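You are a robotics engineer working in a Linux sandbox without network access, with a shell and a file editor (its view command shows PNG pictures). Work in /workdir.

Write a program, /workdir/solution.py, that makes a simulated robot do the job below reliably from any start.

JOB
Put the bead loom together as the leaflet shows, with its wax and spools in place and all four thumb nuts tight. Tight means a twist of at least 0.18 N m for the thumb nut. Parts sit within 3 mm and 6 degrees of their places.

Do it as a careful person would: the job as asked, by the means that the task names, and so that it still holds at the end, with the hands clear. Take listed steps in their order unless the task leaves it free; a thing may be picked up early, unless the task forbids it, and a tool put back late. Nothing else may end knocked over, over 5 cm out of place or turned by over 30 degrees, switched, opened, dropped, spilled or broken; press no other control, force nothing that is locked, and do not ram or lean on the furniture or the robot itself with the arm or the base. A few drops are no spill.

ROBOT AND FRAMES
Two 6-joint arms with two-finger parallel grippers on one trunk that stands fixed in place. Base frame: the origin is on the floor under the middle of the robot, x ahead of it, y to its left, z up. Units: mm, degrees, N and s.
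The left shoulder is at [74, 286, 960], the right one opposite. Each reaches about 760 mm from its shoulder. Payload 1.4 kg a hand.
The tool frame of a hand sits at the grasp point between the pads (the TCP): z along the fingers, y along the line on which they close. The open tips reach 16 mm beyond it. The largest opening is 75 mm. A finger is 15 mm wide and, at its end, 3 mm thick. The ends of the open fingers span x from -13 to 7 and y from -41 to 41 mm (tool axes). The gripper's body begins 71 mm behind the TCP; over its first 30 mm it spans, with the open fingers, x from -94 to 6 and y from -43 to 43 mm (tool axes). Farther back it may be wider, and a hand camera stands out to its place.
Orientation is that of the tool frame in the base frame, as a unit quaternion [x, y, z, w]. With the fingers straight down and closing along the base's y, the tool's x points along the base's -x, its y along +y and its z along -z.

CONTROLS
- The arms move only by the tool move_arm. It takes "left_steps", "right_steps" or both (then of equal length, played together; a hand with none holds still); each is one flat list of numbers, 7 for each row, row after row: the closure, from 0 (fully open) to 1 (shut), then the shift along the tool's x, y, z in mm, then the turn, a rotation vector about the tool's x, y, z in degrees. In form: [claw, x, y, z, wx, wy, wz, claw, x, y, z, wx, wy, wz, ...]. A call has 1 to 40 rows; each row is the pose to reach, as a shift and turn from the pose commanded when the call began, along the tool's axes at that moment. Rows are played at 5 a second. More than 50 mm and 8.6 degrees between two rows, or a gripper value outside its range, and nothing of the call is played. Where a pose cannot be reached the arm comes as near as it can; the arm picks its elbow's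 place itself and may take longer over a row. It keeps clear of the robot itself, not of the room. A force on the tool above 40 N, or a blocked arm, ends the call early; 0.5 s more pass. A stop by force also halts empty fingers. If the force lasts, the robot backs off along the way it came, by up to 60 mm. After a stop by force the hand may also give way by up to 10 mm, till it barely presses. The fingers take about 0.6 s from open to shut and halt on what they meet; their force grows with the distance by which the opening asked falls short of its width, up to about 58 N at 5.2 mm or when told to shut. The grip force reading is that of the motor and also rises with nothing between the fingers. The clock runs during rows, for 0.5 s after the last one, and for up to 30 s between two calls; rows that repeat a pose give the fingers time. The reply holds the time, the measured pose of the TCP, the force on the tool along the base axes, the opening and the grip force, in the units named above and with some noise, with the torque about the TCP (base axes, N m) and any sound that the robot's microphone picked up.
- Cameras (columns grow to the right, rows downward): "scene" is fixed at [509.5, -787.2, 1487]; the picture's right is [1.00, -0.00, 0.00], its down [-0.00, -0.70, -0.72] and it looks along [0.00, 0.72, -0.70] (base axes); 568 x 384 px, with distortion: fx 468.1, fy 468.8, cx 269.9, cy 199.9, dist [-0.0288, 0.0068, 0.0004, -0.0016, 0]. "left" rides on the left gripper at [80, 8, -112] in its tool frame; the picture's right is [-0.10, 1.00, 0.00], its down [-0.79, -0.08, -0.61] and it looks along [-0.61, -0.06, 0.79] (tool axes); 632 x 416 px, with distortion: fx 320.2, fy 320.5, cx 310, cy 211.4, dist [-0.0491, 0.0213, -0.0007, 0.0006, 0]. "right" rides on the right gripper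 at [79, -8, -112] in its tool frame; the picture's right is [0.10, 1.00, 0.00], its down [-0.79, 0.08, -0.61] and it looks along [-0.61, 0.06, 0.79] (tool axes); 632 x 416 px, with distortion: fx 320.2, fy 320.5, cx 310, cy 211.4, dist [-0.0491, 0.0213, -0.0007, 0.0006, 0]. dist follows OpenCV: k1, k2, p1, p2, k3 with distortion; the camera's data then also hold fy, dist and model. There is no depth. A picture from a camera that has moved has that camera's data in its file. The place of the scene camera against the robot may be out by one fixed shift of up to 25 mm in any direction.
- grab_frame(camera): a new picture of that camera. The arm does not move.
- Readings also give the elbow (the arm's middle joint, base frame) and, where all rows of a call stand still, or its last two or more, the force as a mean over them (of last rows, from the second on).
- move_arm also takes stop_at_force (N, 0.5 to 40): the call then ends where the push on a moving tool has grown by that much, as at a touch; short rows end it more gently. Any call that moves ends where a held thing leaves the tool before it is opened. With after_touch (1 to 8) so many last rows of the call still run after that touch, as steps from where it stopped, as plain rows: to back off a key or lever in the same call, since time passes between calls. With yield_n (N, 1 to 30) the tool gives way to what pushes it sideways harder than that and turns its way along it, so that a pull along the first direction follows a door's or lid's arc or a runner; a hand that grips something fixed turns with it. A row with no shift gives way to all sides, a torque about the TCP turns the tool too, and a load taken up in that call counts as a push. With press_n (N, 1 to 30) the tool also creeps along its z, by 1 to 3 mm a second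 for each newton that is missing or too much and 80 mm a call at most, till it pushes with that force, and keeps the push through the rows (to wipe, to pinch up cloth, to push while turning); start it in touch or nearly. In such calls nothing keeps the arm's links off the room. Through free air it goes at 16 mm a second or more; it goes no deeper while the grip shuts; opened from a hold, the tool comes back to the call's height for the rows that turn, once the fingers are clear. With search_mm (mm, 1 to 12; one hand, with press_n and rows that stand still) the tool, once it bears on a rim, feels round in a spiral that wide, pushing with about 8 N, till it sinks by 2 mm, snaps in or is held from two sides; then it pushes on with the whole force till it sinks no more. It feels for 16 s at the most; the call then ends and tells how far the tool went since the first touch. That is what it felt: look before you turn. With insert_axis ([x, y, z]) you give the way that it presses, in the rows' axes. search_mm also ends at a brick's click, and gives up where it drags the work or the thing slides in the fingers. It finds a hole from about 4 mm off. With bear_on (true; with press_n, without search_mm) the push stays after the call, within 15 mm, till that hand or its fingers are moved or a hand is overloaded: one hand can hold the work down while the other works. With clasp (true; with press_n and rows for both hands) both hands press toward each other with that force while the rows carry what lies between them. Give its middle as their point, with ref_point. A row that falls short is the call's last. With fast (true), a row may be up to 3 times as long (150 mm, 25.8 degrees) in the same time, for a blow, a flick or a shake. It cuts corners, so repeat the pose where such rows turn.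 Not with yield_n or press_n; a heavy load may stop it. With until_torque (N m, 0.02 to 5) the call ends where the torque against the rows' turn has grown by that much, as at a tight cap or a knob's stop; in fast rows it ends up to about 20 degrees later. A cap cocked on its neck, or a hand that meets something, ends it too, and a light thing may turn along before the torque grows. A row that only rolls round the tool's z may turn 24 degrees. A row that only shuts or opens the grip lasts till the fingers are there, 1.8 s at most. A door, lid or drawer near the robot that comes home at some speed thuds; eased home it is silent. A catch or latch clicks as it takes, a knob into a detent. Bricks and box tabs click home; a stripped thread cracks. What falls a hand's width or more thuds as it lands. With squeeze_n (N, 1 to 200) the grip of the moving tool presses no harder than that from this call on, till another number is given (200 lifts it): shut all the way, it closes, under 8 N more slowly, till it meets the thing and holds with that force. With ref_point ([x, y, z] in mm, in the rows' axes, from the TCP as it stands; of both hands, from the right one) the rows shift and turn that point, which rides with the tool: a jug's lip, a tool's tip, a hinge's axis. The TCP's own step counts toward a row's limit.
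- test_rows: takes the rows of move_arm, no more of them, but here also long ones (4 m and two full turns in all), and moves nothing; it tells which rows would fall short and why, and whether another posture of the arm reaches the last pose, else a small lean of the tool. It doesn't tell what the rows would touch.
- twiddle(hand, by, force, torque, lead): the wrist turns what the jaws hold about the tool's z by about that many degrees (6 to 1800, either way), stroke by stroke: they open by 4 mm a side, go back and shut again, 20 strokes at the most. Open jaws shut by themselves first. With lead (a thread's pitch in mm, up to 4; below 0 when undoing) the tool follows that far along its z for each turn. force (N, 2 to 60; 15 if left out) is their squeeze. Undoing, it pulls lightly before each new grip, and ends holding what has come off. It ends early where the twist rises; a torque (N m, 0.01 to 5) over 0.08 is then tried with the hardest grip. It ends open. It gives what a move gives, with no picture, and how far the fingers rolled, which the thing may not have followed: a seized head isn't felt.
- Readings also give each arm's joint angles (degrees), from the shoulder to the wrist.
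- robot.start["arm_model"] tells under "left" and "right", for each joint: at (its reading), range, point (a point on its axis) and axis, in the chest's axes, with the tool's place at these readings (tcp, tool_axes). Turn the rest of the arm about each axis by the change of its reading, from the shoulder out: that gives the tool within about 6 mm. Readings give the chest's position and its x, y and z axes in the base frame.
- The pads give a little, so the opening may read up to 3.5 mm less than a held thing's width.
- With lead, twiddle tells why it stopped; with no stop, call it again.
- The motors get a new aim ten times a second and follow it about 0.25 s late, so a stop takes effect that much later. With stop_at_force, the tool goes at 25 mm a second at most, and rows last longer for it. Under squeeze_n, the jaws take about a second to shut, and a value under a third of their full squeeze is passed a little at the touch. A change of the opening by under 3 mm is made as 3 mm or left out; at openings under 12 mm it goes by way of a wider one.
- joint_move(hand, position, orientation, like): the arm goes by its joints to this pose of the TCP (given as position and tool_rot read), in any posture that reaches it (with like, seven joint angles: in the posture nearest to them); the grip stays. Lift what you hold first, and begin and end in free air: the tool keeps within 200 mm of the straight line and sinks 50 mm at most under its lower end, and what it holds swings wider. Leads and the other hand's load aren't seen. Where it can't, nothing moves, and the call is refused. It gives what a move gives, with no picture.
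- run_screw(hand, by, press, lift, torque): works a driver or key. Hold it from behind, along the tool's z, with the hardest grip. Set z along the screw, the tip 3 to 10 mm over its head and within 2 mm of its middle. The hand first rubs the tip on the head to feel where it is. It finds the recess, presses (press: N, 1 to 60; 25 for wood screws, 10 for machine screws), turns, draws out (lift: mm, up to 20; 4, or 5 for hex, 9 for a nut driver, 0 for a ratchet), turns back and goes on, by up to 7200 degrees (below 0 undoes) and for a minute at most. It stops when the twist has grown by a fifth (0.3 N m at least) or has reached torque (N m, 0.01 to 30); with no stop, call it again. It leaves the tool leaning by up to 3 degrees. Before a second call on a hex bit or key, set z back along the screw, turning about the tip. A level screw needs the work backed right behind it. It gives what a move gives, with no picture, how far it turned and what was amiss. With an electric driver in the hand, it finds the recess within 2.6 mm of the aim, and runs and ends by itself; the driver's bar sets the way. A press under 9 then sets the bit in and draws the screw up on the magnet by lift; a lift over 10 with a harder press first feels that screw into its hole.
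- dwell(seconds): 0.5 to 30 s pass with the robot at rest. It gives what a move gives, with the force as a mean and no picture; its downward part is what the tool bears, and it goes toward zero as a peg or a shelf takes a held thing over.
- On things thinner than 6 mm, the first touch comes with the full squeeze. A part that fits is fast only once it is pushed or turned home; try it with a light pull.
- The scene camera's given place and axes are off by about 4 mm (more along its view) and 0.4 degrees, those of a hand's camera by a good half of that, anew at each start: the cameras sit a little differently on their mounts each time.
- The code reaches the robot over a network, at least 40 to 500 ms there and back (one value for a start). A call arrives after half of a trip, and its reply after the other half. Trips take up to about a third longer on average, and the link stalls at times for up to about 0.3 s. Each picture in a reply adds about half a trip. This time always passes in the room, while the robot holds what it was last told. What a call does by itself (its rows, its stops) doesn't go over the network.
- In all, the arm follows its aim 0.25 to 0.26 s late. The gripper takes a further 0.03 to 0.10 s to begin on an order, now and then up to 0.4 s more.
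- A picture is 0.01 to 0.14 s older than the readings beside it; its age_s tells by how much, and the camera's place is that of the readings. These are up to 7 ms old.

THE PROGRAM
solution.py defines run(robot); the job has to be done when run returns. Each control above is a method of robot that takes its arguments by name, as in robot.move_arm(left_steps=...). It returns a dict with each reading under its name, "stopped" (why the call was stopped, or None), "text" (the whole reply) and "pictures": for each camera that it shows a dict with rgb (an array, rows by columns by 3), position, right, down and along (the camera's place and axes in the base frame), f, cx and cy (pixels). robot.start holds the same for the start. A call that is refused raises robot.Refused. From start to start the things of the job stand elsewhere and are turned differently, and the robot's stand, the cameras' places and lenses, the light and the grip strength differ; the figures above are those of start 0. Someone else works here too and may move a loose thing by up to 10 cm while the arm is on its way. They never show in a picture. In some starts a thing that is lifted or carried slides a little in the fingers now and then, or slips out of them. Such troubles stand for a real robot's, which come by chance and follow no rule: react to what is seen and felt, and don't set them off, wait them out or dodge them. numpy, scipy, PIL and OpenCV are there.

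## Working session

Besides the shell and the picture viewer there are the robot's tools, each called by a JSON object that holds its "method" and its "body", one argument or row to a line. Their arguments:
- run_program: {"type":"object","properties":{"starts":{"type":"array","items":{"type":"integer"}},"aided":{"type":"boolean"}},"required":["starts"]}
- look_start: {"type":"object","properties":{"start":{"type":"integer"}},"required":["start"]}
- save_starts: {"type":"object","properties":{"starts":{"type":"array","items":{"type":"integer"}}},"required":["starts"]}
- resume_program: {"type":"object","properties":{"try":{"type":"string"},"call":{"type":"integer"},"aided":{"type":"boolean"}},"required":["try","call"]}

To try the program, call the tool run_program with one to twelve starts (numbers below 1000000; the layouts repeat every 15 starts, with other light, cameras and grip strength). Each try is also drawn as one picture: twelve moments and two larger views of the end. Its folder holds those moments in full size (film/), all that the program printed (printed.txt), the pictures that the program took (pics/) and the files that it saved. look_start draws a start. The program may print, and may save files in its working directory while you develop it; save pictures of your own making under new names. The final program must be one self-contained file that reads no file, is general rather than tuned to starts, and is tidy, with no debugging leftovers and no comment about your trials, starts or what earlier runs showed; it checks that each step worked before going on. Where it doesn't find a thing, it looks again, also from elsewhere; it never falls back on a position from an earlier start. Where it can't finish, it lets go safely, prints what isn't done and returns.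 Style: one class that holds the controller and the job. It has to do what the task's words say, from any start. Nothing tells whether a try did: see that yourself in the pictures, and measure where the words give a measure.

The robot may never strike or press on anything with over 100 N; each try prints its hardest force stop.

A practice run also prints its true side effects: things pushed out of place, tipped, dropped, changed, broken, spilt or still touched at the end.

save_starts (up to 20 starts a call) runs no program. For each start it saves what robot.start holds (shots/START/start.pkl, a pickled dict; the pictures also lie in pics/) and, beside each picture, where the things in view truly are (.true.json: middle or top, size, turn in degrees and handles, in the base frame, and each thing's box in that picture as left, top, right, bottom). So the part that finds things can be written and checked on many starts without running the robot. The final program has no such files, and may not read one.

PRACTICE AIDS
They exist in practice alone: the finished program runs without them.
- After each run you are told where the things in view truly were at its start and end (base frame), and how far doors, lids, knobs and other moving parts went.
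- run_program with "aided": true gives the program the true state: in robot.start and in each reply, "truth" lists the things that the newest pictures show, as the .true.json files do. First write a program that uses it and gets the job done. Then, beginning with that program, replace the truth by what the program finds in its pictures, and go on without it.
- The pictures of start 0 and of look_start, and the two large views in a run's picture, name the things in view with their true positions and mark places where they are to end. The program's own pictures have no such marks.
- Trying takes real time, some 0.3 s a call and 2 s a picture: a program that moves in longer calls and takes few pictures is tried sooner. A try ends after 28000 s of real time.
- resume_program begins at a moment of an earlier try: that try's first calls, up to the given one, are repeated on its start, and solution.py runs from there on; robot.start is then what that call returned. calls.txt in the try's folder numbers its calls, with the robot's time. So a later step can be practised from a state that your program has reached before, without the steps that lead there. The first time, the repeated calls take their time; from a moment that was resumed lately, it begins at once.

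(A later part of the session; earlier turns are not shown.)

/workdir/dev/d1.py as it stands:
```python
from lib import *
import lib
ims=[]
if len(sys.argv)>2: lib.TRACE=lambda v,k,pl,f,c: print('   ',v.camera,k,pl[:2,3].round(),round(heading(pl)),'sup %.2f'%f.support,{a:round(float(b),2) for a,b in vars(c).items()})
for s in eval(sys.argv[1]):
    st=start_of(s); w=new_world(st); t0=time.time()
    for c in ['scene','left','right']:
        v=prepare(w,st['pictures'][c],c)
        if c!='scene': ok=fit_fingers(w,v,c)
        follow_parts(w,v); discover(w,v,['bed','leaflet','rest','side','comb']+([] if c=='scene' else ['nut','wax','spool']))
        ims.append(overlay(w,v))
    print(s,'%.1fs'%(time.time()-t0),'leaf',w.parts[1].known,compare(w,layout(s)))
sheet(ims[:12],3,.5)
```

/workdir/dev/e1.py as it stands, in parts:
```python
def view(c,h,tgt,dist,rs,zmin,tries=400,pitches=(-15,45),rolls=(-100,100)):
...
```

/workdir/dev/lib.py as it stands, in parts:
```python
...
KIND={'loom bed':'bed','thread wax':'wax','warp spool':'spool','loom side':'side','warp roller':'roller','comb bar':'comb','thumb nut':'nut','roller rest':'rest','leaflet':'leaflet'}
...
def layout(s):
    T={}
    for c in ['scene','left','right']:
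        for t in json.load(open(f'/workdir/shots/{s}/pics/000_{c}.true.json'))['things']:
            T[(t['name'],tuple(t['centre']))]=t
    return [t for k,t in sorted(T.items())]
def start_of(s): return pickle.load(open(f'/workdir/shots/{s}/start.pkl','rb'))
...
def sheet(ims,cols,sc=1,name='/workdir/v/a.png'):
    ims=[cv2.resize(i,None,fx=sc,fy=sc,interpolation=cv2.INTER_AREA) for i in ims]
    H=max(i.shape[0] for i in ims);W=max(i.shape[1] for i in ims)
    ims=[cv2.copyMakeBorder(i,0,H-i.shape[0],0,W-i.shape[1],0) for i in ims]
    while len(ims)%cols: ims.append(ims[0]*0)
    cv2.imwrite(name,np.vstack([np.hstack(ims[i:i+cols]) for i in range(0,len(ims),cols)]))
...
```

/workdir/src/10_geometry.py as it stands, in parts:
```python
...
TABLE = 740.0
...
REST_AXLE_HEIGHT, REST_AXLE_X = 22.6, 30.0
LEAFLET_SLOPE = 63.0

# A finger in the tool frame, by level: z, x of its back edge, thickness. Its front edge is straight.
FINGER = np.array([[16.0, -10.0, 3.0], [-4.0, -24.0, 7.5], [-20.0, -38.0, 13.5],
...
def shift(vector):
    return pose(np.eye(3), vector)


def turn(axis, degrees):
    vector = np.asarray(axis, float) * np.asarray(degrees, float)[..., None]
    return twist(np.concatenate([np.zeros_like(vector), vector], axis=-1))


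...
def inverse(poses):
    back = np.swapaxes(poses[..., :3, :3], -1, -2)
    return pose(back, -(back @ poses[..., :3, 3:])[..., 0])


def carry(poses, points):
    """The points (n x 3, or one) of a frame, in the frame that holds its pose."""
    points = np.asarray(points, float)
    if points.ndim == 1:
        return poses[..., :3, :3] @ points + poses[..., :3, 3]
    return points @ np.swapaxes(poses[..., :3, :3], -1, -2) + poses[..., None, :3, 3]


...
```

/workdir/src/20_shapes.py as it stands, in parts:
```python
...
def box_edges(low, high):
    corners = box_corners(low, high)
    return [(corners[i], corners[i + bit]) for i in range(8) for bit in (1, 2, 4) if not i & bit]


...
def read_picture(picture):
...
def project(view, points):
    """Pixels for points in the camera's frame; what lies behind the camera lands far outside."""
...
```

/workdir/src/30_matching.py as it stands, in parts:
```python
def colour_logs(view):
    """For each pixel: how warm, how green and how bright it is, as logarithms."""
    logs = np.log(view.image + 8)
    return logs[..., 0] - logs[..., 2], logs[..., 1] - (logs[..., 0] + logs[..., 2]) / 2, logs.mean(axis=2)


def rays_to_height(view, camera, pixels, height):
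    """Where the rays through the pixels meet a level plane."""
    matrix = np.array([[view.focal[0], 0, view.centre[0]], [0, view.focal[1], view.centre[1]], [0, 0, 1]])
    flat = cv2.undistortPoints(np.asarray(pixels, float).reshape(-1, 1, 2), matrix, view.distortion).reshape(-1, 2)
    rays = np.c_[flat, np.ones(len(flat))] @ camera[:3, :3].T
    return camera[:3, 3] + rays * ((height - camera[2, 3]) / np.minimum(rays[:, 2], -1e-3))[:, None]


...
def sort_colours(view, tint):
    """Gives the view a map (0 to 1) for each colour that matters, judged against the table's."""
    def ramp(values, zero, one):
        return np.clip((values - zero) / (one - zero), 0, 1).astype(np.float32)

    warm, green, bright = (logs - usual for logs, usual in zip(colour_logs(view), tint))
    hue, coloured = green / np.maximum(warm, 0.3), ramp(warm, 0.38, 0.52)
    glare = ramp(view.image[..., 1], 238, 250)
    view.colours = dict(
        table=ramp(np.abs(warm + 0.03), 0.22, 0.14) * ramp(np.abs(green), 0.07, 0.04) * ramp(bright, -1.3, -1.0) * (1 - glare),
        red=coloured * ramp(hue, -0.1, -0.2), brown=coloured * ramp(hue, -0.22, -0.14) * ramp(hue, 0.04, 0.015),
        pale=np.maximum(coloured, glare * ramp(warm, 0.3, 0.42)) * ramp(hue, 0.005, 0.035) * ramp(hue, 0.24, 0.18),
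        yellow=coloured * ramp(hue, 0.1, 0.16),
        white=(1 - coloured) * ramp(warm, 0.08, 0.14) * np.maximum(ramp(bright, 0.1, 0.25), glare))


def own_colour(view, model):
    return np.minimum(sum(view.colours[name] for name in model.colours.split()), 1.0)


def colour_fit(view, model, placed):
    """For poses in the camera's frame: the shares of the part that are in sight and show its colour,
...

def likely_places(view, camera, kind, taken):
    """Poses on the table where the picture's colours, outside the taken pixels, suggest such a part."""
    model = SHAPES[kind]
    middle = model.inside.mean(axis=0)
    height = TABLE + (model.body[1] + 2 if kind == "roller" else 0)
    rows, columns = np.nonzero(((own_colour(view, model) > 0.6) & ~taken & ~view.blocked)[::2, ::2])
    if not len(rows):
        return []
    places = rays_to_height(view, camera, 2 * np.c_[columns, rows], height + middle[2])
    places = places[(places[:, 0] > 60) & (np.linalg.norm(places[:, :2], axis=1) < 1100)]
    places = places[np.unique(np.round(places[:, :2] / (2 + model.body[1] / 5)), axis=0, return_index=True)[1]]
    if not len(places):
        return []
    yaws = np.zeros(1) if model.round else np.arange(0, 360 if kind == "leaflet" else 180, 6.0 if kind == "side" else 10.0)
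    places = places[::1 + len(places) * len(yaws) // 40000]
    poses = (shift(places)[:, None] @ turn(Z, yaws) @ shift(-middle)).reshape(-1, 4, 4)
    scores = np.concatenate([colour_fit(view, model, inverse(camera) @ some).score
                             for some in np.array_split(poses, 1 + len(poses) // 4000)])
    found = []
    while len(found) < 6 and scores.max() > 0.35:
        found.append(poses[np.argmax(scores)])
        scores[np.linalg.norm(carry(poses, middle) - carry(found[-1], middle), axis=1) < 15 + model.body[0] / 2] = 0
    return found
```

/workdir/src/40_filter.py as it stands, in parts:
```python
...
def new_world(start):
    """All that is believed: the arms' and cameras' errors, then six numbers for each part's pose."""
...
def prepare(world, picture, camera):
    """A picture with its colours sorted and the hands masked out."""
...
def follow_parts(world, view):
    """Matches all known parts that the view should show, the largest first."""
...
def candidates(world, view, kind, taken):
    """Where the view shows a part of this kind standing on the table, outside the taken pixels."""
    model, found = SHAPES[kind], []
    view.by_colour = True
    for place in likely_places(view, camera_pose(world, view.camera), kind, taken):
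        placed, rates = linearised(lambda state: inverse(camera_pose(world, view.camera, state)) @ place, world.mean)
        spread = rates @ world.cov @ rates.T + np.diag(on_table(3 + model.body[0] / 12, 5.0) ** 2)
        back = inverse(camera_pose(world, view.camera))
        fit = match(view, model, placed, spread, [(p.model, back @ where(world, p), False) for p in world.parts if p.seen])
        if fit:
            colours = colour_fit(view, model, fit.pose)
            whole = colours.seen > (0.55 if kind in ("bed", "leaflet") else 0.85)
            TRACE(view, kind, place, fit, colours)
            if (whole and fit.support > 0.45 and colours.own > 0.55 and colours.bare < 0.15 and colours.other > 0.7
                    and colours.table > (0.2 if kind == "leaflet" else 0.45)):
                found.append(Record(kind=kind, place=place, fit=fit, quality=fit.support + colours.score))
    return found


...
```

View /workdir/v/a.png

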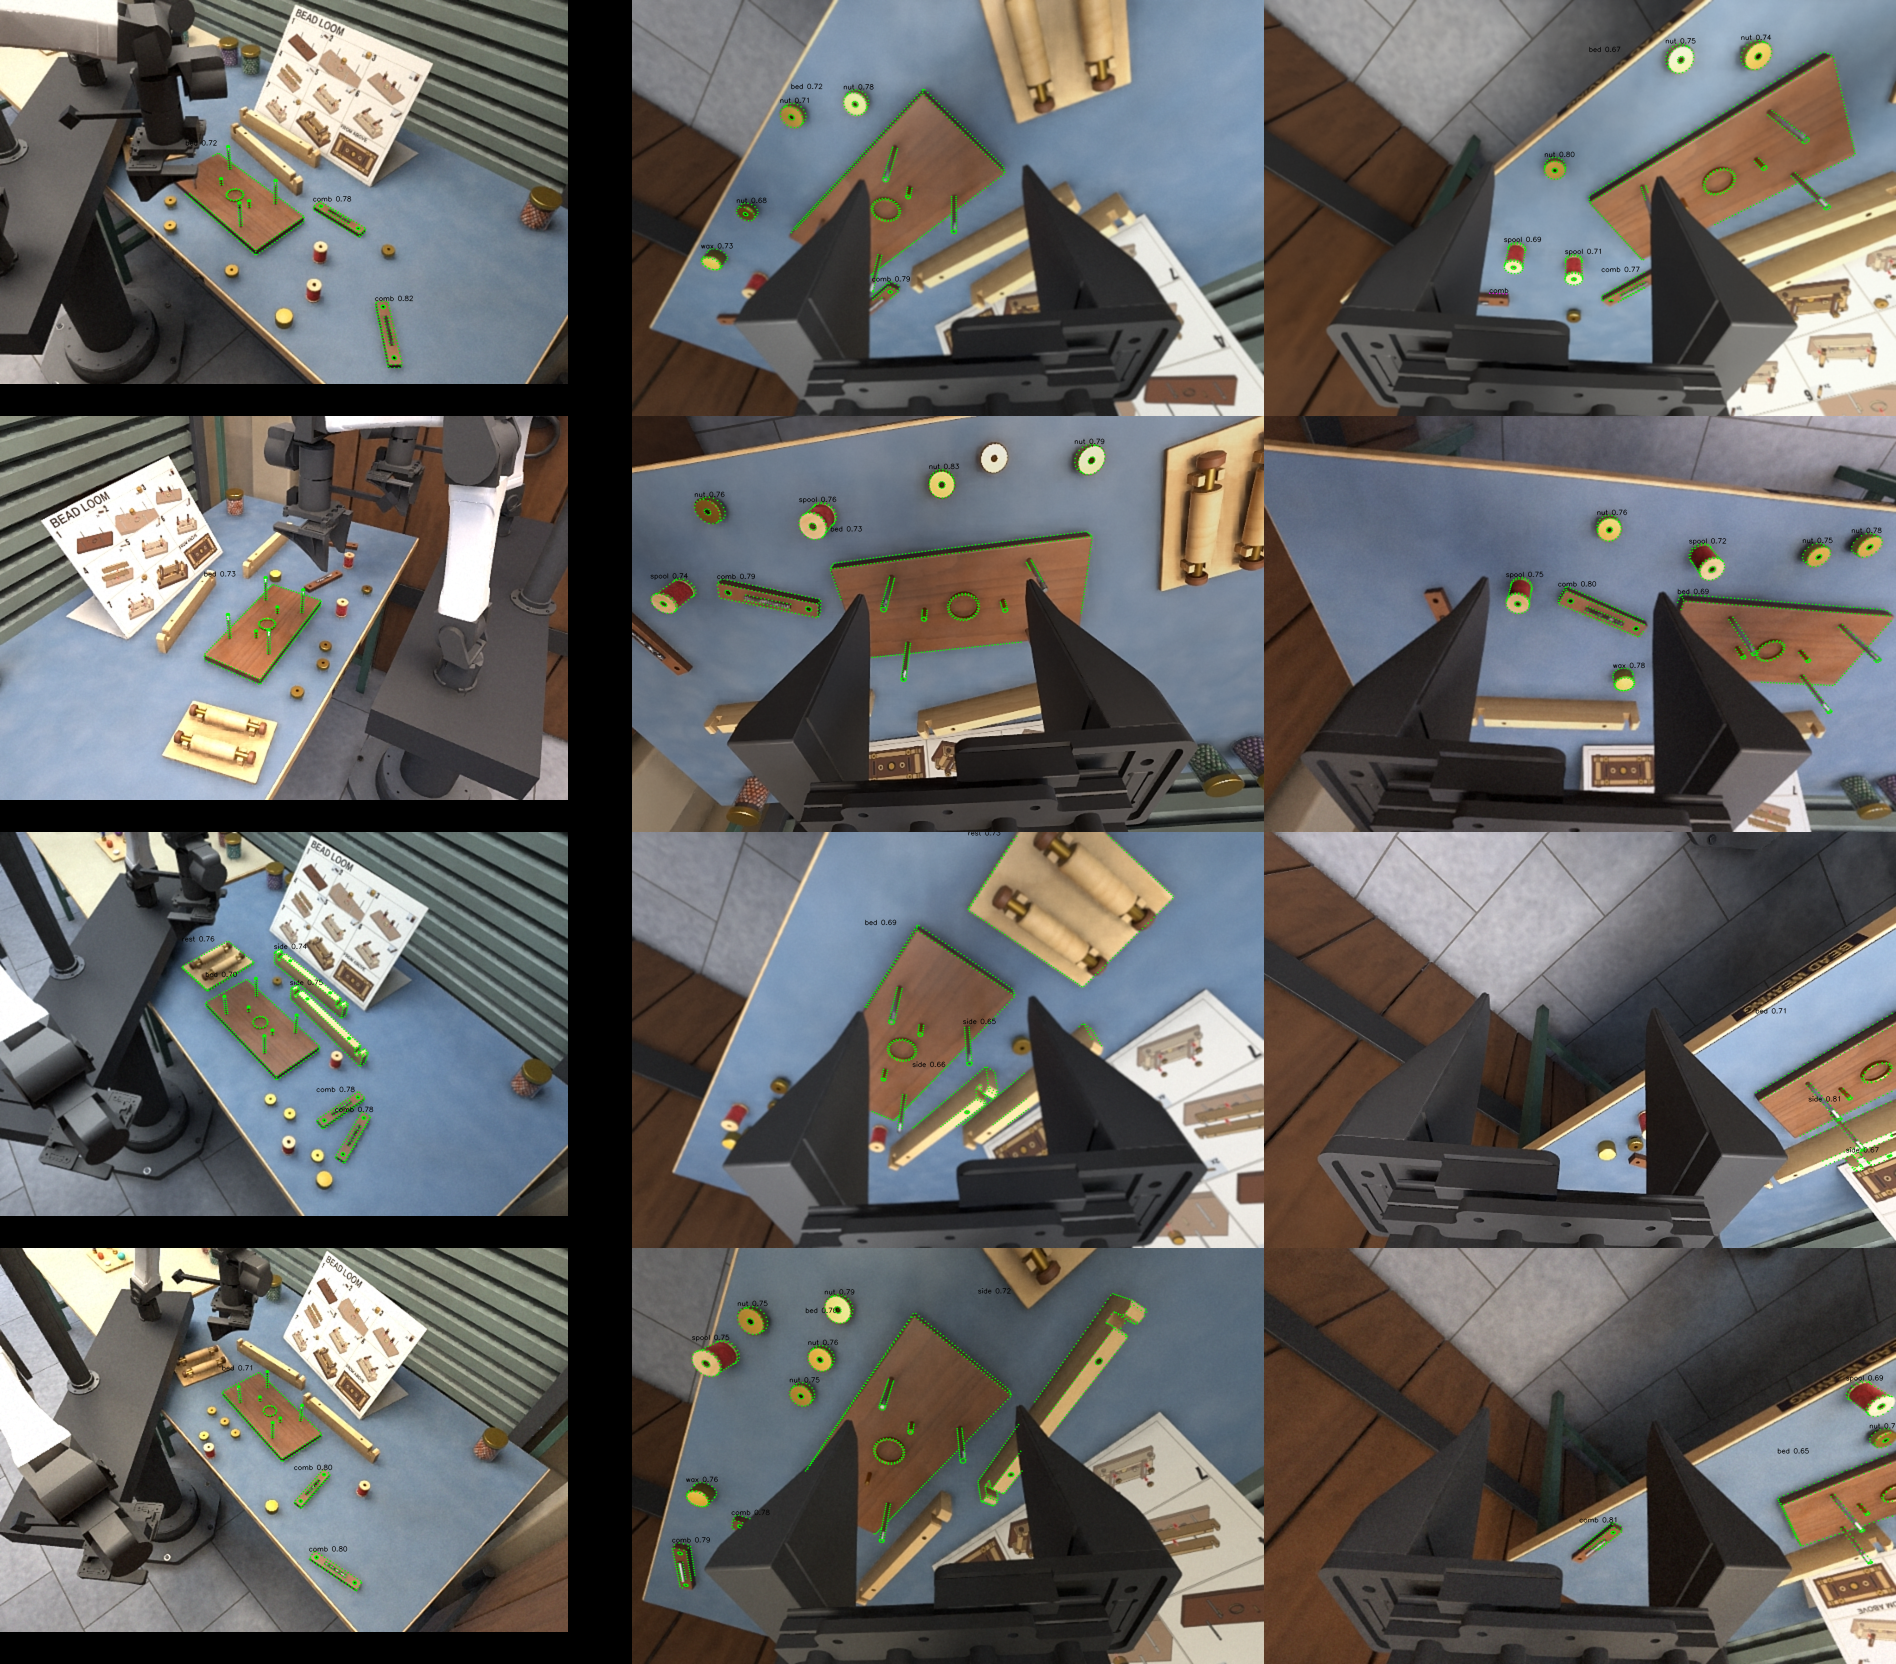

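```bash
cd /workdir/dev && python3 d1.py "[0,1,3]" t | grep -E "scene (leaf|side|rest)|^[0-9]" | cut -c1-170; python3 - <<'E'
from lib import *
for s in range(15):
    print(s,[ (t['centre'],t['size'],t['yaw'],t['tilt']) for t in layout(s) if t['name'] not in KIND or t['name']=='leaflet'])
ims=[]
for s in (0,1,3,11):
    st=start_of(s); w=new_world(st); v=prepare(w,st['pictures']['scene'],'scene')
    im=sum(v.colours[k][...,None]*np.array(c) for k,c in dict(table=(160,80,0),red=(0,0,255),brown=(20,60,130),pale=(120,220,120),yellow=(0,200,255),white=(255,255,255)).items())
    ims.append(np.clip(im,0,255).astype(np.uint8))
sheet(ims,2,1)
E
```

```text
    scene leaflet [577. 237.] -50 sup 0.67 {'score': 0.39, 'seen': 0.95, 'own': 0.65, 'bare': 0.0, 'other': 0.79, 'table': 0.13}
    scene leaflet [739.  49.] -50 sup 0.21 {'score': 0.18, 'seen': 1.0, 'own': 0.48, 'bare': 0.18, 'other': 0.69, 'table': 0.27}
    scene rest [469. 257.] 120 sup 0.25 {'score': 0.4, 'seen': 1.0, 'own': 0.64, 'bare': 0.09, 'other': 0.73, 'table': 0.44}
    scene side [497.  76.] 126 sup 0.24 {'score': 0.49, 'seen': 1.0, 'own': 0.52, 'bare': 0.28, 'other': 0.95, 'table': 0.77}
    scene side [570. 114.] 162 sup 0.17 {'score': 0.6, 'seen': 1.0, 'own': 0.64, 'bare': 0.19, 'other': 0.96, 'table': 0.73}
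    scene side [522. 195.] 126 sup 0.31 {'score': 0.53, 'seen': 1.0, 'own': 0.59, 'bare': 0.13, 'other': 0.94, 'table': 0.55}
    scene side [566. 288.] 18 sup 0.16 {'score': 0.24, 'seen': 1.0, 'own': 0.26, 'bare': 0.2, 'other': 0.97, 'table': 0.23}
    scene side [640. 196.] 78 sup 0.20 {'score': 0.43, 'seen': 1.0, 'own': 0.6, 'bare': 0.09, 'other': 0.87, 'table': 0.27}
    scene side [432. 161.] 126 sup 0.22 {'score': 0.56, 'seen': 1.0, 'own': 0.69, 'bare': 0.24, 'other': 0.92, 'table': 0.66}
0 5.3s leaf False bed:2.1 comb:2.7 comb:1.5 spool:0.3 spool:0.4 wax:1.7 nut:1.4 nut:1.0 nut:0.7 | missing ['side', 'side', 'rest', 'nut', 'roller', 'roller'] extra []
    scene leaflet [821. 405.] 180 sup 0.12 {'score': 0.17, 'seen': 1.0, 'own': 0.55, 'bare': 0.09, 'other': 0.59, 'table': 0.23}
    scene leaflet [830. -38.] -40 sup 0.28 {'score': 0.23, 'seen': 1.0, 'own': 0.72, 'bare': 0.07, 'other': 0.54, 'table': 0.14}
    scene leaflet [748. 420.] 90 sup 0.28 {'score': 0.32, 'seen': 1.0, 'own': 0.46, 'bare': 0.32, 'other': 0.86, 'table': 0.52}
    scene rest [401. 560.] 10 sup 0.78 {'score': 0.48, 'seen': 1.0, 'own': 0.22, 'bare': 0.0, 'other': 1.0, 'table': 0.97}
    scene side [641. 326.] 102 sup 0.29 {'score': 0.67, 'seen': 1.0, 'own': 0.72, 'bare': 0.14, 'other': 1.0, 'table': 0.64}
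    scene side [256. -49.] 90 sup 0.32 {'score': 0.26, 'seen': 1.0, 'own': 0.34, 'bare': 0.52, 'other': 0.97, 'table': 0.55}
    scene side [255.  60.] 90 sup 0.31 {'score': 0.45, 'seen': 1.0, 'own': 0.48, 'bare': 0.19, 'other': 1.0, 'table': 0.42}
    scene side [599.  -5.] 90 sup 0.33 {'score': 0.43, 'seen': 0.75, 'own': 0.48, 'bare': 0.37, 'other': 0.97, 'table': 0.68}
    scene side [766. 240.] 156 sup 0.12 {'score': 0.43, 'seen': 1.0, 'own': 0.48, 'bare': 0.1, 'other': 0.98, 'table': 0.29}
    scene side [ 920. -331.] 6 sup 0.20 {'score': 0.16, 'seen': 0.86, 'own': 0.31, 'bare': 0.24, 'other': 0.79, 'table': 0.53}
1 5.3s leaf False bed:1.2 comb:1.5 spool:0.6 spool:2.3 wax:1.3 nut:0.8 nut:0.9 nut:2.1 nut:1.7 | missing ['comb', 'side', 'side', 'rest', 'roller', 'roller'] extra []
    scene leaflet [624. 214.] -50 sup 0.69 {'score': 0.36, 'seen': 0.95, 'own': 0.72, 'bare': 0.0, 'other': 0.67, 'table': 0.17}
    scene rest [234. 220.] 30 sup 0.68 {'score': 0.67, 'seen': 0.86, 'own': 0.96, 'bare': 0.0, 'other': 0.9, 'table': 0.4}
    scene side [618.  37.] 126 sup 0.32 {'score': 0.51, 'seen': 1.0, 'own': 0.54, 'bare': 0.07, 'other': 0.94, 'table': 0.5}
    scene side [322. 175.] 42 sup 0.21 {'score': 0.58, 'seen': 1.0, 'own': 0.59, 'bare': 0.27, 'other': 0.95, 'table': 0.91}
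    scene side [490. 166.] 144 sup 0.25 {'score': 0.52, 'seen': 1.0, 'own': 0.57, 'bare': 0.32, 'other': 1.0, 'table': 0.64}
    scene side [422. 221.] 144 sup 0.25 {'score': 0.52, 'seen': 1.0, 'own': 0.57, 'bare': 0.34, 'other': 0.99, 'table': 0.72}
    scene side [674. -37.] 132 sup 0.74 {'score': 0.51, 'seen': 1.0, 'own': 0.48, 'bare': 0.0, 'other': 1.0, 'table': 0.41}
    scene side [702. 171.] 126 sup 0.41 {'score': 0.22, 'seen': 1.0, 'own': 0.3, 'bare': 0.0, 'other': 0.87, 'table': 0.07}
3 4.8s leaf False bed:1.3 side:2.0 comb:4.0 comb:2.1 spool:0.4 wax:2.2 nut:1.4 nut:1.5 nut:0.9 nut:1.5 | missing ['side', 'rest', 'roller', 'roller', 'spool'] extra []
0 []
1 []
2 []
3 [([677.0, 254.0, 873.0], [420.0, 193.0, 265.0], -54.0, 0)]
4 []
5 []
6 []
7 []
8 []
9 []
10 []
11 []
12 []
13 []
14 []
```

View /workdir/v/a.png

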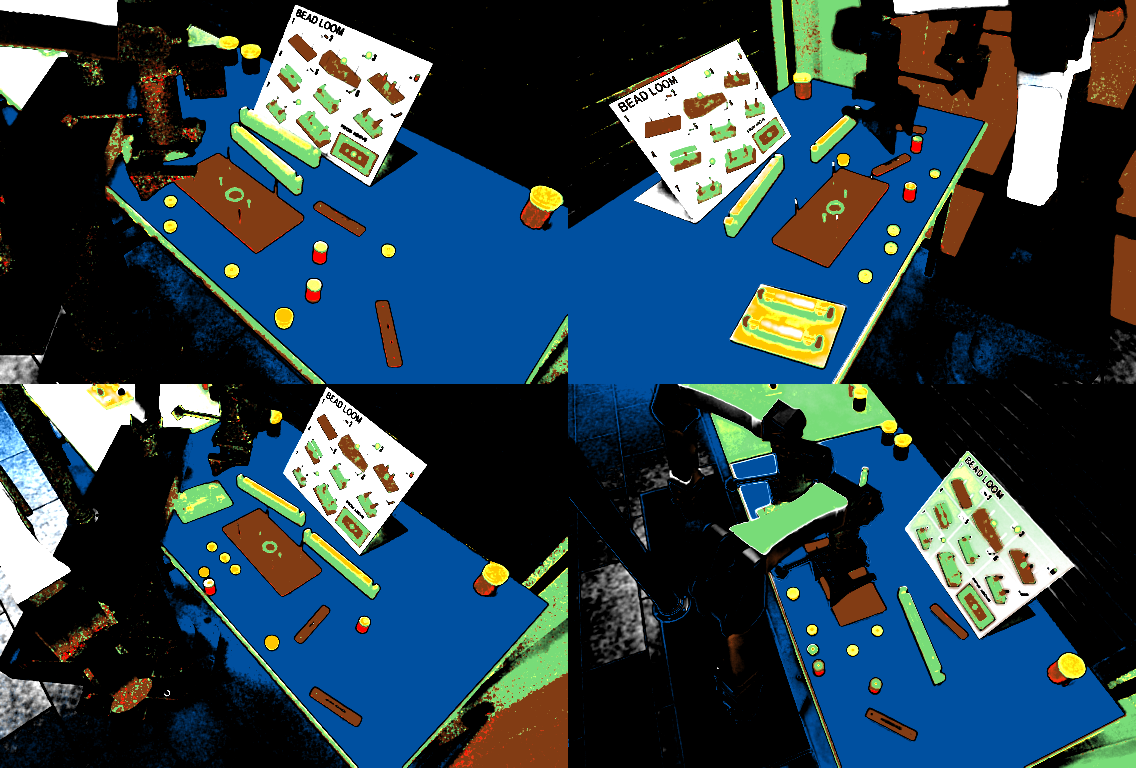

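```bash
cd /workdir && python3 - <<'E'
s=open('src/30_matching.py').read()
a=s.index("    warm, green, bright = (logs - usual"); b=s.index("def own_colour")
s=s[:a]+'''    warm, green, bright = (logs - usual for logs, usual in zip(colour_logs(view), tint))
    hue, coloured = green / np.maximum(warm, 0.3), ramp(warm, 0.38, 0.52)
    glare, dimmest = ramp(view.image[..., 0], 238, 250), view.image.min(axis=2)
    white = np.maximum(ramp(np.log(dimmest + 8) - tint[2], 0.1, 0.22) * ramp(warm, 0.08, 0.14), ramp(dimmest, 232, 244))
    view.colours = dict(
        table=ramp(np.abs(warm + 0.03), 0.22, 0.14) * ramp(np.abs(green), 0.07, 0.04) * ramp(bright, -1.3, -1.0) * (1 - glare),
        red=coloured * ramp(hue, -0.1, -0.2), brown=coloured * ramp(hue, -0.22, -0.14) * ramp(hue, 0.04, 0.015),
        pale=np.maximum(coloured * ramp(hue, 0.24, 0.18), glare * ramp(warm, 0.25, 0.35)) * ramp(hue, 0.01, 0.04),
        yellow=coloured * ramp(hue, 0.1, 0.16), white=white * ramp(green, 0.08, 0.04))


'''+s[b:]
a=s.index("def likely_places")
s=s[:a]+'''def likely_places(view, camera, kind, taken):
    """Poses on the table where the picture's colours, outside the taken pixels, suggest such a part."""
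    model = SHAPES[kind]
    _, width, _, top = model.body
    middle = model.inside.mean(axis=0)
    rows, columns = 2 * np.array(np.nonzero(((own_colour(view, model) > 0.6) & ~taken & ~view.blocked)[::2, ::2]))
    if not len(rows):
        return []
    places = rays_to_height(view, camera, np.c_[columns, rows], TABLE + RESTING_HEIGHT.get(kind, 0.0) + middle[2])
    bare = cv2.erode(view.colours["table"], np.ones((3, 3))) > 0.8
    to_table = cv2.distanceTransform((~bare).astype(np.uint8), cv2.DIST_L2, 3)[rows, columns]
    to_table *= np.linalg.norm(places - camera[:3, 3], axis=1) / view.focal[0]
    places = places[(places[:, 0] > 60) & (np.linalg.norm(places[:, :2], axis=1) < 1100) & (to_table < 2 * width + top)]
    places = places[np.unique(np.round(places[:, :2] / (2.5 + width / 6)), axis=0, return_index=True)[1]]
    if not len(places):
        return []
    yaws = np.zeros(1) if model.round else np.arange(-180, 0, 5.0 if kind == "side" else 10.0)
    places = places[::1 + len(places) * len(yaws) // 60000]
    poses = (shift(places)[:, None] @ turn(Z, yaws) @ shift(-middle)).reshape(-1, 4, 4)
    scores = np.concatenate([colour_fit(view, model, inverse(camera) @ some).score
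                             for some in np.array_split(poses, 1 + len(poses) // 4000)])
    found = []
    while len(found) < 7 and scores.max() > 0.3:
        found.append(poses[np.argmax(scores)])
        offsets = carry(inverse(found[-1]), carry(poses, middle)) - middle
        scores[(np.abs(offsets[:, :2]) < np.array(model.body[:2]) + 10).all(axis=1)] = 0
    return found
'''
open('src/30_matching.py','w').write(s)
s=open('src/10_geometry.py').read()
s=s.replace("LEAFLET_SLOPE = 63.0\n","LEAFLET_SLOPE = 63.0\nRESTING_HEIGHT = {\"roller\": 13.0}\n")
open('src/10_geometry.py','w').write(s)
s=open('src/40_filter.py').read()
s=s.replace('''            if (whole and fit.support > 0.45 and colours.own > 0.55 and colours.bare < 0.15 and colours.other > 0.7
                    and colours.table > (0.2 if kind == "leaflet" else 0.45)):''','''            apart = colours.other > 0.55 if kind == "leaflet" else colours.other > 0.7 and colours.table > 0.35
            if whole and apart and fit.support > 0.5 and colours.own > 0.5 and colours.bare < 0.15:''')
open('src/40_filter.py','w').write(s)
E
cd dev; python3 d1.py "range(15)" | cut -c1-250
```

```text
0 4.4s leaf True bed:2.2 side:1.8 comb:1.6 comb:1.1 spool:0.9 spool:0.6 wax:3.6 nut:1.6 nut:1.1 nut:0.7 | missing ['side', 'rest', 'nut', 'roller', 'roller'] extra []
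1 4.6s leaf True bed:1.0 rest:0.7 side:0.7 comb:1.3 spool:0.3 spool:1.7 wax:0.9 nut:0.9 nut:0.4 nut:1.5 nut:1.3 | missing ['comb', 'side', 'roller', 'roller'] extra []
2 3.3s leaf True bed:1.2 rest:0.5 side:0.5 side:1.0 comb:0.7 comb:0.1 | missing ['wax', 'nut', 'nut', 'nut', 'nut', 'roller', 'roller', 'spool', 'spool'] extra []
3 4.0s leaf True bed:0.8 rest:1.2 side:0.5 comb:0.7 comb:0.9 spool:0.3 wax:1.1 nut:0.6 nut:0.7 nut:0.3 nut:0.5 | missing ['side', 'roller', 'roller', 'spool'] extra []
4 3.8s leaf True bed:0.9 rest:1.5 side:0.6 side:1.2 comb:0.3 comb:1.2 spool:0.5 spool:0.5 wax:0.2 nut:0.3 nut:0.7 nut:1.3 | missing ['nut', 'roller', 'roller'] extra []
5 4.2s leaf False bed:0.8 side:1.2 side:1.7 comb:1.7 comb:0.9 spool:1.5 nut:2.2 nut:1.4 nut:0.7 nut:1.4 | missing ['rest', 'wax', 'roller', 'roller', 'spool'] extra []
6 5.2s leaf True bed:1.5 rest:1.3 comb:0.3 comb:2.1 spool:0.7 spool:1.3 wax:1.1 nut:1.2 nut:0.9 nut:0.6 nut:1.9 | missing ['side', 'side', 'roller', 'roller'] extra []
7 3.5s leaf True bed:1.1 rest:1.8 side:1.0 side:1.4 comb:1.1 comb:0.5 spool:0.1 spool:1.5 wax:0.5 nut:1.0 nut:0.9 nut:0.8 | missing ['nut', 'roller', 'roller'] extra []
8 4.3s leaf False bed:4.0 rest:4.4 side:1.3 side:4.7 spool:13.6 wax:13.5 nut:4.4 nut:5.7 nut:5.1 | missing ['comb', 'comb', 'nut', 'roller', 'roller', 'spool'] extra []
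9 3.7s leaf True bed:1.5 rest:0.3 side:0.8 side:1.1 comb:1.7 spool:1.3 wax:1.0 nut:0.7 nut:0.7 nut:0.8 nut:0.9 | missing ['comb', 'roller', 'roller', 'spool'] extra []
10 4.5s leaf True bed:1.3 rest:1.4 side:0.7 comb:0.7 comb:0.8 spool:0.2 wax:0.7 nut:0.3 nut:0.8 nut:0.8 | missing ['side', 'nut', 'roller', 'roller', 'spool'] extra []
11 4.7s leaf False bed:1.3 side:0.8 comb:1.2 comb:0.8 spool:0.8 wax:1.5 nut:1.0 nut:0.8 nut:0.4 nut:0.1 | missing ['side', 'rest', 'roller', 'roller', 'spool'] extra []
12 5.0s leaf True bed:1.0 rest:1.3 side:0.5 comb:0.7 comb:1.7 spool:0.4 spool:0.7 wax:1.0 nut:1.0 nut:1.1 nut:1.1 nut:1.2 | missing ['side', 'roller', 'roller'] extra []
13 5.0s leaf True bed:0.9 comb:1.1 comb:0.4 spool:2.1 nut:1.8 nut:0.9 nut:1.0 | missing ['side', 'side', 'rest', 'wax', 'nut', 'roller', 'roller', 'spool'] extra []
14 4.6s leaf False bed:2.4 side:5.7 comb:3.6 comb:0.6 spool:2.1 spool:3.3 wax:2.5 nut:3.4 nut:1.2 nut:1.6 | missing ['side', 'rest', 'nut', 'roller', 'roller'] extra []
```

```bash
cd /workdir/dev && python3 - <<'E'
from lib import *
ims=[]
for s in (0,1,3,4,9,12):
    st=start_of(s); w=new_world(st); v=prepare(w,st['pictures']['scene'],'scene'); follow_parts(w,v)
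    print(s,st['chest position'],w.arms['left'].points[:2].round(),w.arms['right'].points[0], v.given[:3,3])
    im=np.clip((v.rgb[:,:,::-1]/255.)**.5*255,0,255).astype(np.uint8).copy()
    for a,b in box_edges([-90,-400,850],[135,400,900]):
        P=project(v,carry(inverse(v.given),np.linspace(a,b,20))); cv2.polylines(im,[np.round(P).astype(np.int32)],False,(0,0,255),1)
    ims.append(im)
sheet(ims,3,1)
print(st['arm_model']['left'])
E
```

```text
0 [-0.0, -0.1, 960.1] [[ 60. 300. 919.]
 [ 74. 286. 960.]] [  60.  -300.1  919.2] [ 509.5 -787.2 1487. ]
1 [-0.0, -0.1, 960.1] [[ 60. 300. 919.]
 [ 80. 295. 960.]] [  60.  -300.1  919.2] [ 104.6  871.9 1385.5]
3 [-0.0, 0.0, 960.0] [[ 60. 300. 919.]
 [ 77. 289. 960.]] [  60.12 -299.98  919.1 ] [ 545.8 -682.5 1635.7]
4 [0.1, 0.1, 959.8] [[ 60. 300. 919.]
 [ 78. 291. 960.]] [  60.22 -299.88  918.9 ] [ 581.5 -689.5 1577.3]
9 [0.1, 0.1, 960.2] [[ 60. 300. 919.]
 [ 78. 291. 960.]] [  60.04 -299.91  919.3 ] [ 242.   840.7 1438.7]
12 [0.0, 0.1, 960.0] [[ 60. 300. 919.]
 [ 78. 290. 960.]] [  59.94 -299.91  919.1 ] [ 257.2  796.2 1384.6]
{'at': [28.69, 12.39, 0.0, 80.56, 86.76, 89.57, 28.54], 'range': [[-148.0, 173.0], [-88.0, 118.0], [0.0, 0.0], [2.0, 175.0], [-88.0, 88.0], [2.0, 178.0], [-118.0, 118.0]], 'point': [[60.0, 300.0, -40.9], [77.5, 290.4, 0.0], [77.5, 290.4, 0.0], [127.2, 263.2, 257.9], [344.5, 144.3, 305.2], [379.6, 125.1, 231.4], [344.9, 143.8, 195.9]], 'axis': [[0.0, 0.0, -1.0], [0.4801, 0.8772, 0.0], [0.0, 0.0, 0.0], [0.4801, 0.8772, 0.0], [0.4801, 0.8772, 0.0], [0.8772, -0.4801, 0.0052], [-0.001, 0.0091, 1.0]], 'slides': [False, False, False, False, False, False, False], 'tcp': [301.1, 142.7, 64.9], 'tool_axes': [[-1.0, 0.0025, -0.001], [0.0025, 1.0, -0.0091], [0.001, -0.0091, -1.0]]}
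```

View /workdir/v/a.png

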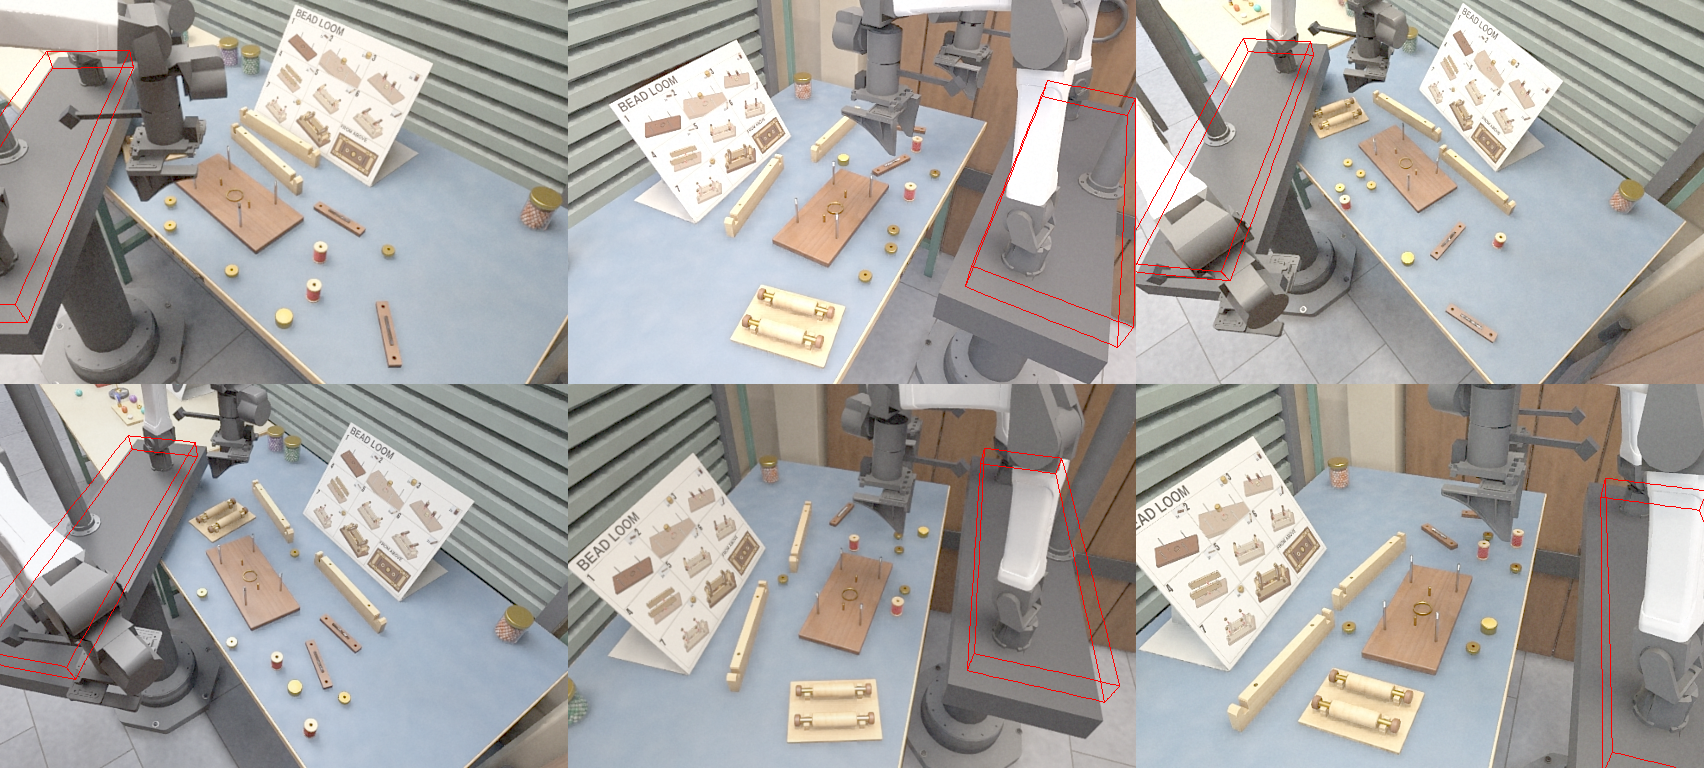

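```bash
cd /workdir/dev && python3 - <<'E'
from lib import *
from scipy.optimize import least_squares
V={s:read_picture(start_of(s)['pictures']['scene']) for s in (0,1,3,4,9,12)}
for name,obs in dict(FLtop={1:(370,287),9:(379,278),3:(194,47),4:(207,63)},RLtop={1:(539,358),9:(533,323)},FLbot={1:(366,320),9:(377,306),3:(191,72),4:(205,88)},FRtop={12:(452,102),9:(400,70),0:(28,335)}).items():
    f=lambda p:np.hstack([project(V[s],carry(inverse(V[s].given),p))-uv for s,uv in obs.items()])
    r=least_squares(f,[150,0,870]); print(name,r.x.round(),r.fun.round())
E
cd /workdir; python3 - <<'E'
import pickle
L=pickle.load(open('runs/005_start13/log.pkl','rb'))
for t,r in L[1:4]: print(t,r['text'][:900] if 'text' in r else '', '\n--')
E
```

```text
FLtop [173. 422. 867.] [ 1. -7. -1.  8. -5. -0.  3.  2.]
RLtop [-84. 411. 839.] [ 2. -2. -2.  3.]
FLbot [161. 416. 774.] [ 5. -6. -2.  7. -1. -1.  4.  2.]
FRtop [ 160. -432.  864.] [ 3. -1.  5. -1.  4.  1.]
move clock: 4.2
left_position: [300.5, 179.8, 930.9]
left_tool_rot: [0.169, 0.97, -0.03, 0.17]
left_contact_force: [4.3, -3.2, 1.6]
left_wrist_torque: [0.04, 0.02, 0.07]
left_grip_width: 74.9
left_grasp_force: 0.2
left_joint angles: [26.9, -8.4, 0.0, 123.5, 45.2, 92.3, 6.7]
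left_elbow: [42.9, 308.1, 1221.0]
right_position: [311.9, -376.4, 1024.2]
right_tool_rot: [-0.004, 1.0, 0.003, -0.009]
right_contact_force: [0.5, 0.2, -0.3]
right_wrist_torque: [0.0, 0.0, 0.0]
right_grip_width: 74.9
right_grasp_force: 0.0
right_joint angles: [-14.5, 9.0, 0.0, 84.9, 87.1, 89.9, -14.9]
right_elbow: [120.1, -315.0, 1221.1]
left joints allow a turn about the tool's z of: [130.0, -120.0]
chest position: [0.1, -0.1, 960.1]
chest axes: [[1.0, 0.0, 0.0], [0.0, 1.0, 0.0], [0.0, 0.0, 1.0]] 
--
move clock: 6.9
left_position: [300.5, 179.9, 930.8]
left_tool_rot: [0.169, 0.97, -0.029, 0.169]
left_contact_force: [1.0, -1.7, 0.5]
left_wrist_torque: [0.02, 0.03, 0.01]
left_grip_width: 74.9
left_grasp_force: 0.0
left_joint angles: [26.9, -8.4, 0.0, 123.5, 45.2, 92.4, 6.8]
left_elbow: [42.9, 308.1, 1221.0]
right_position: [376.8, -130.0, 930.5]
right_tool_rot: [-0.003, 1.0, 0.004, -0.005]
right_contact_force: [-3.8, -2.4, -0.9]
right_wrist_torque: [0.01, 0.11, 0.07]
right_grip_width: 74.9
right_grasp_force: 0.1
right_joint angles: [25.0, 29.2, 0.0, 79.2, 71.9, 89.4, 24.6]
right_elbow: [195.0, -237.1, 1191.1]
right joints allow a turn about the tool's z of: [90.0, -150.0]
chest position: [0.1, -0.1, 960.1]
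chest axes: [[1.0, 0.0, 0.0], [0.0, 1.0, 0.0], [0.0, 0.0, 1.0]] 
--
move clock: 8.3
left_position: [300.5, 179.9, 930.8]
left_tool_rot: [0.169, 0.97, -0.029, 0.169]
left_contact_force: [1.5, -1.5, 0.7]
left_wrist_torque: [0.0, 0.0, 0.02]
left_grip_width: 74.9
left_grasp_force: 0.0
left_joint angles: [26.9, -8.4, 0.0, 123.5, 45.2, 92.4, 6.8]
left_elbow: [42.9, 308.1, 1221.0]
right_position: [399.7, -198.0, 928.4]
right_tool_rot: [-0.002, 1.0, 0.003, -0.005]
right_contact_force: [-3.8, -0.5, -2.1]
right_wrist_torque: [0.05, -0.02, -0.12]
right_grip_width: 74.9
right_grasp_force: 0.1
right_joint angles: [14.7, 29.0, 0.0, 79.8, 71.7, 89.5, 14.5]
right_elbow: [203.0, -261.9, 1190.8]
right joints allow a turn about the tool's z of: [100.0, -140.0]
chest position: [0.1, -0.1, 960.1]
chest axes: [[1.0, 0.0, 0.0], [0.0, 1.0, 0.0], [0.0, 0.0, 1.0]] 
--
```

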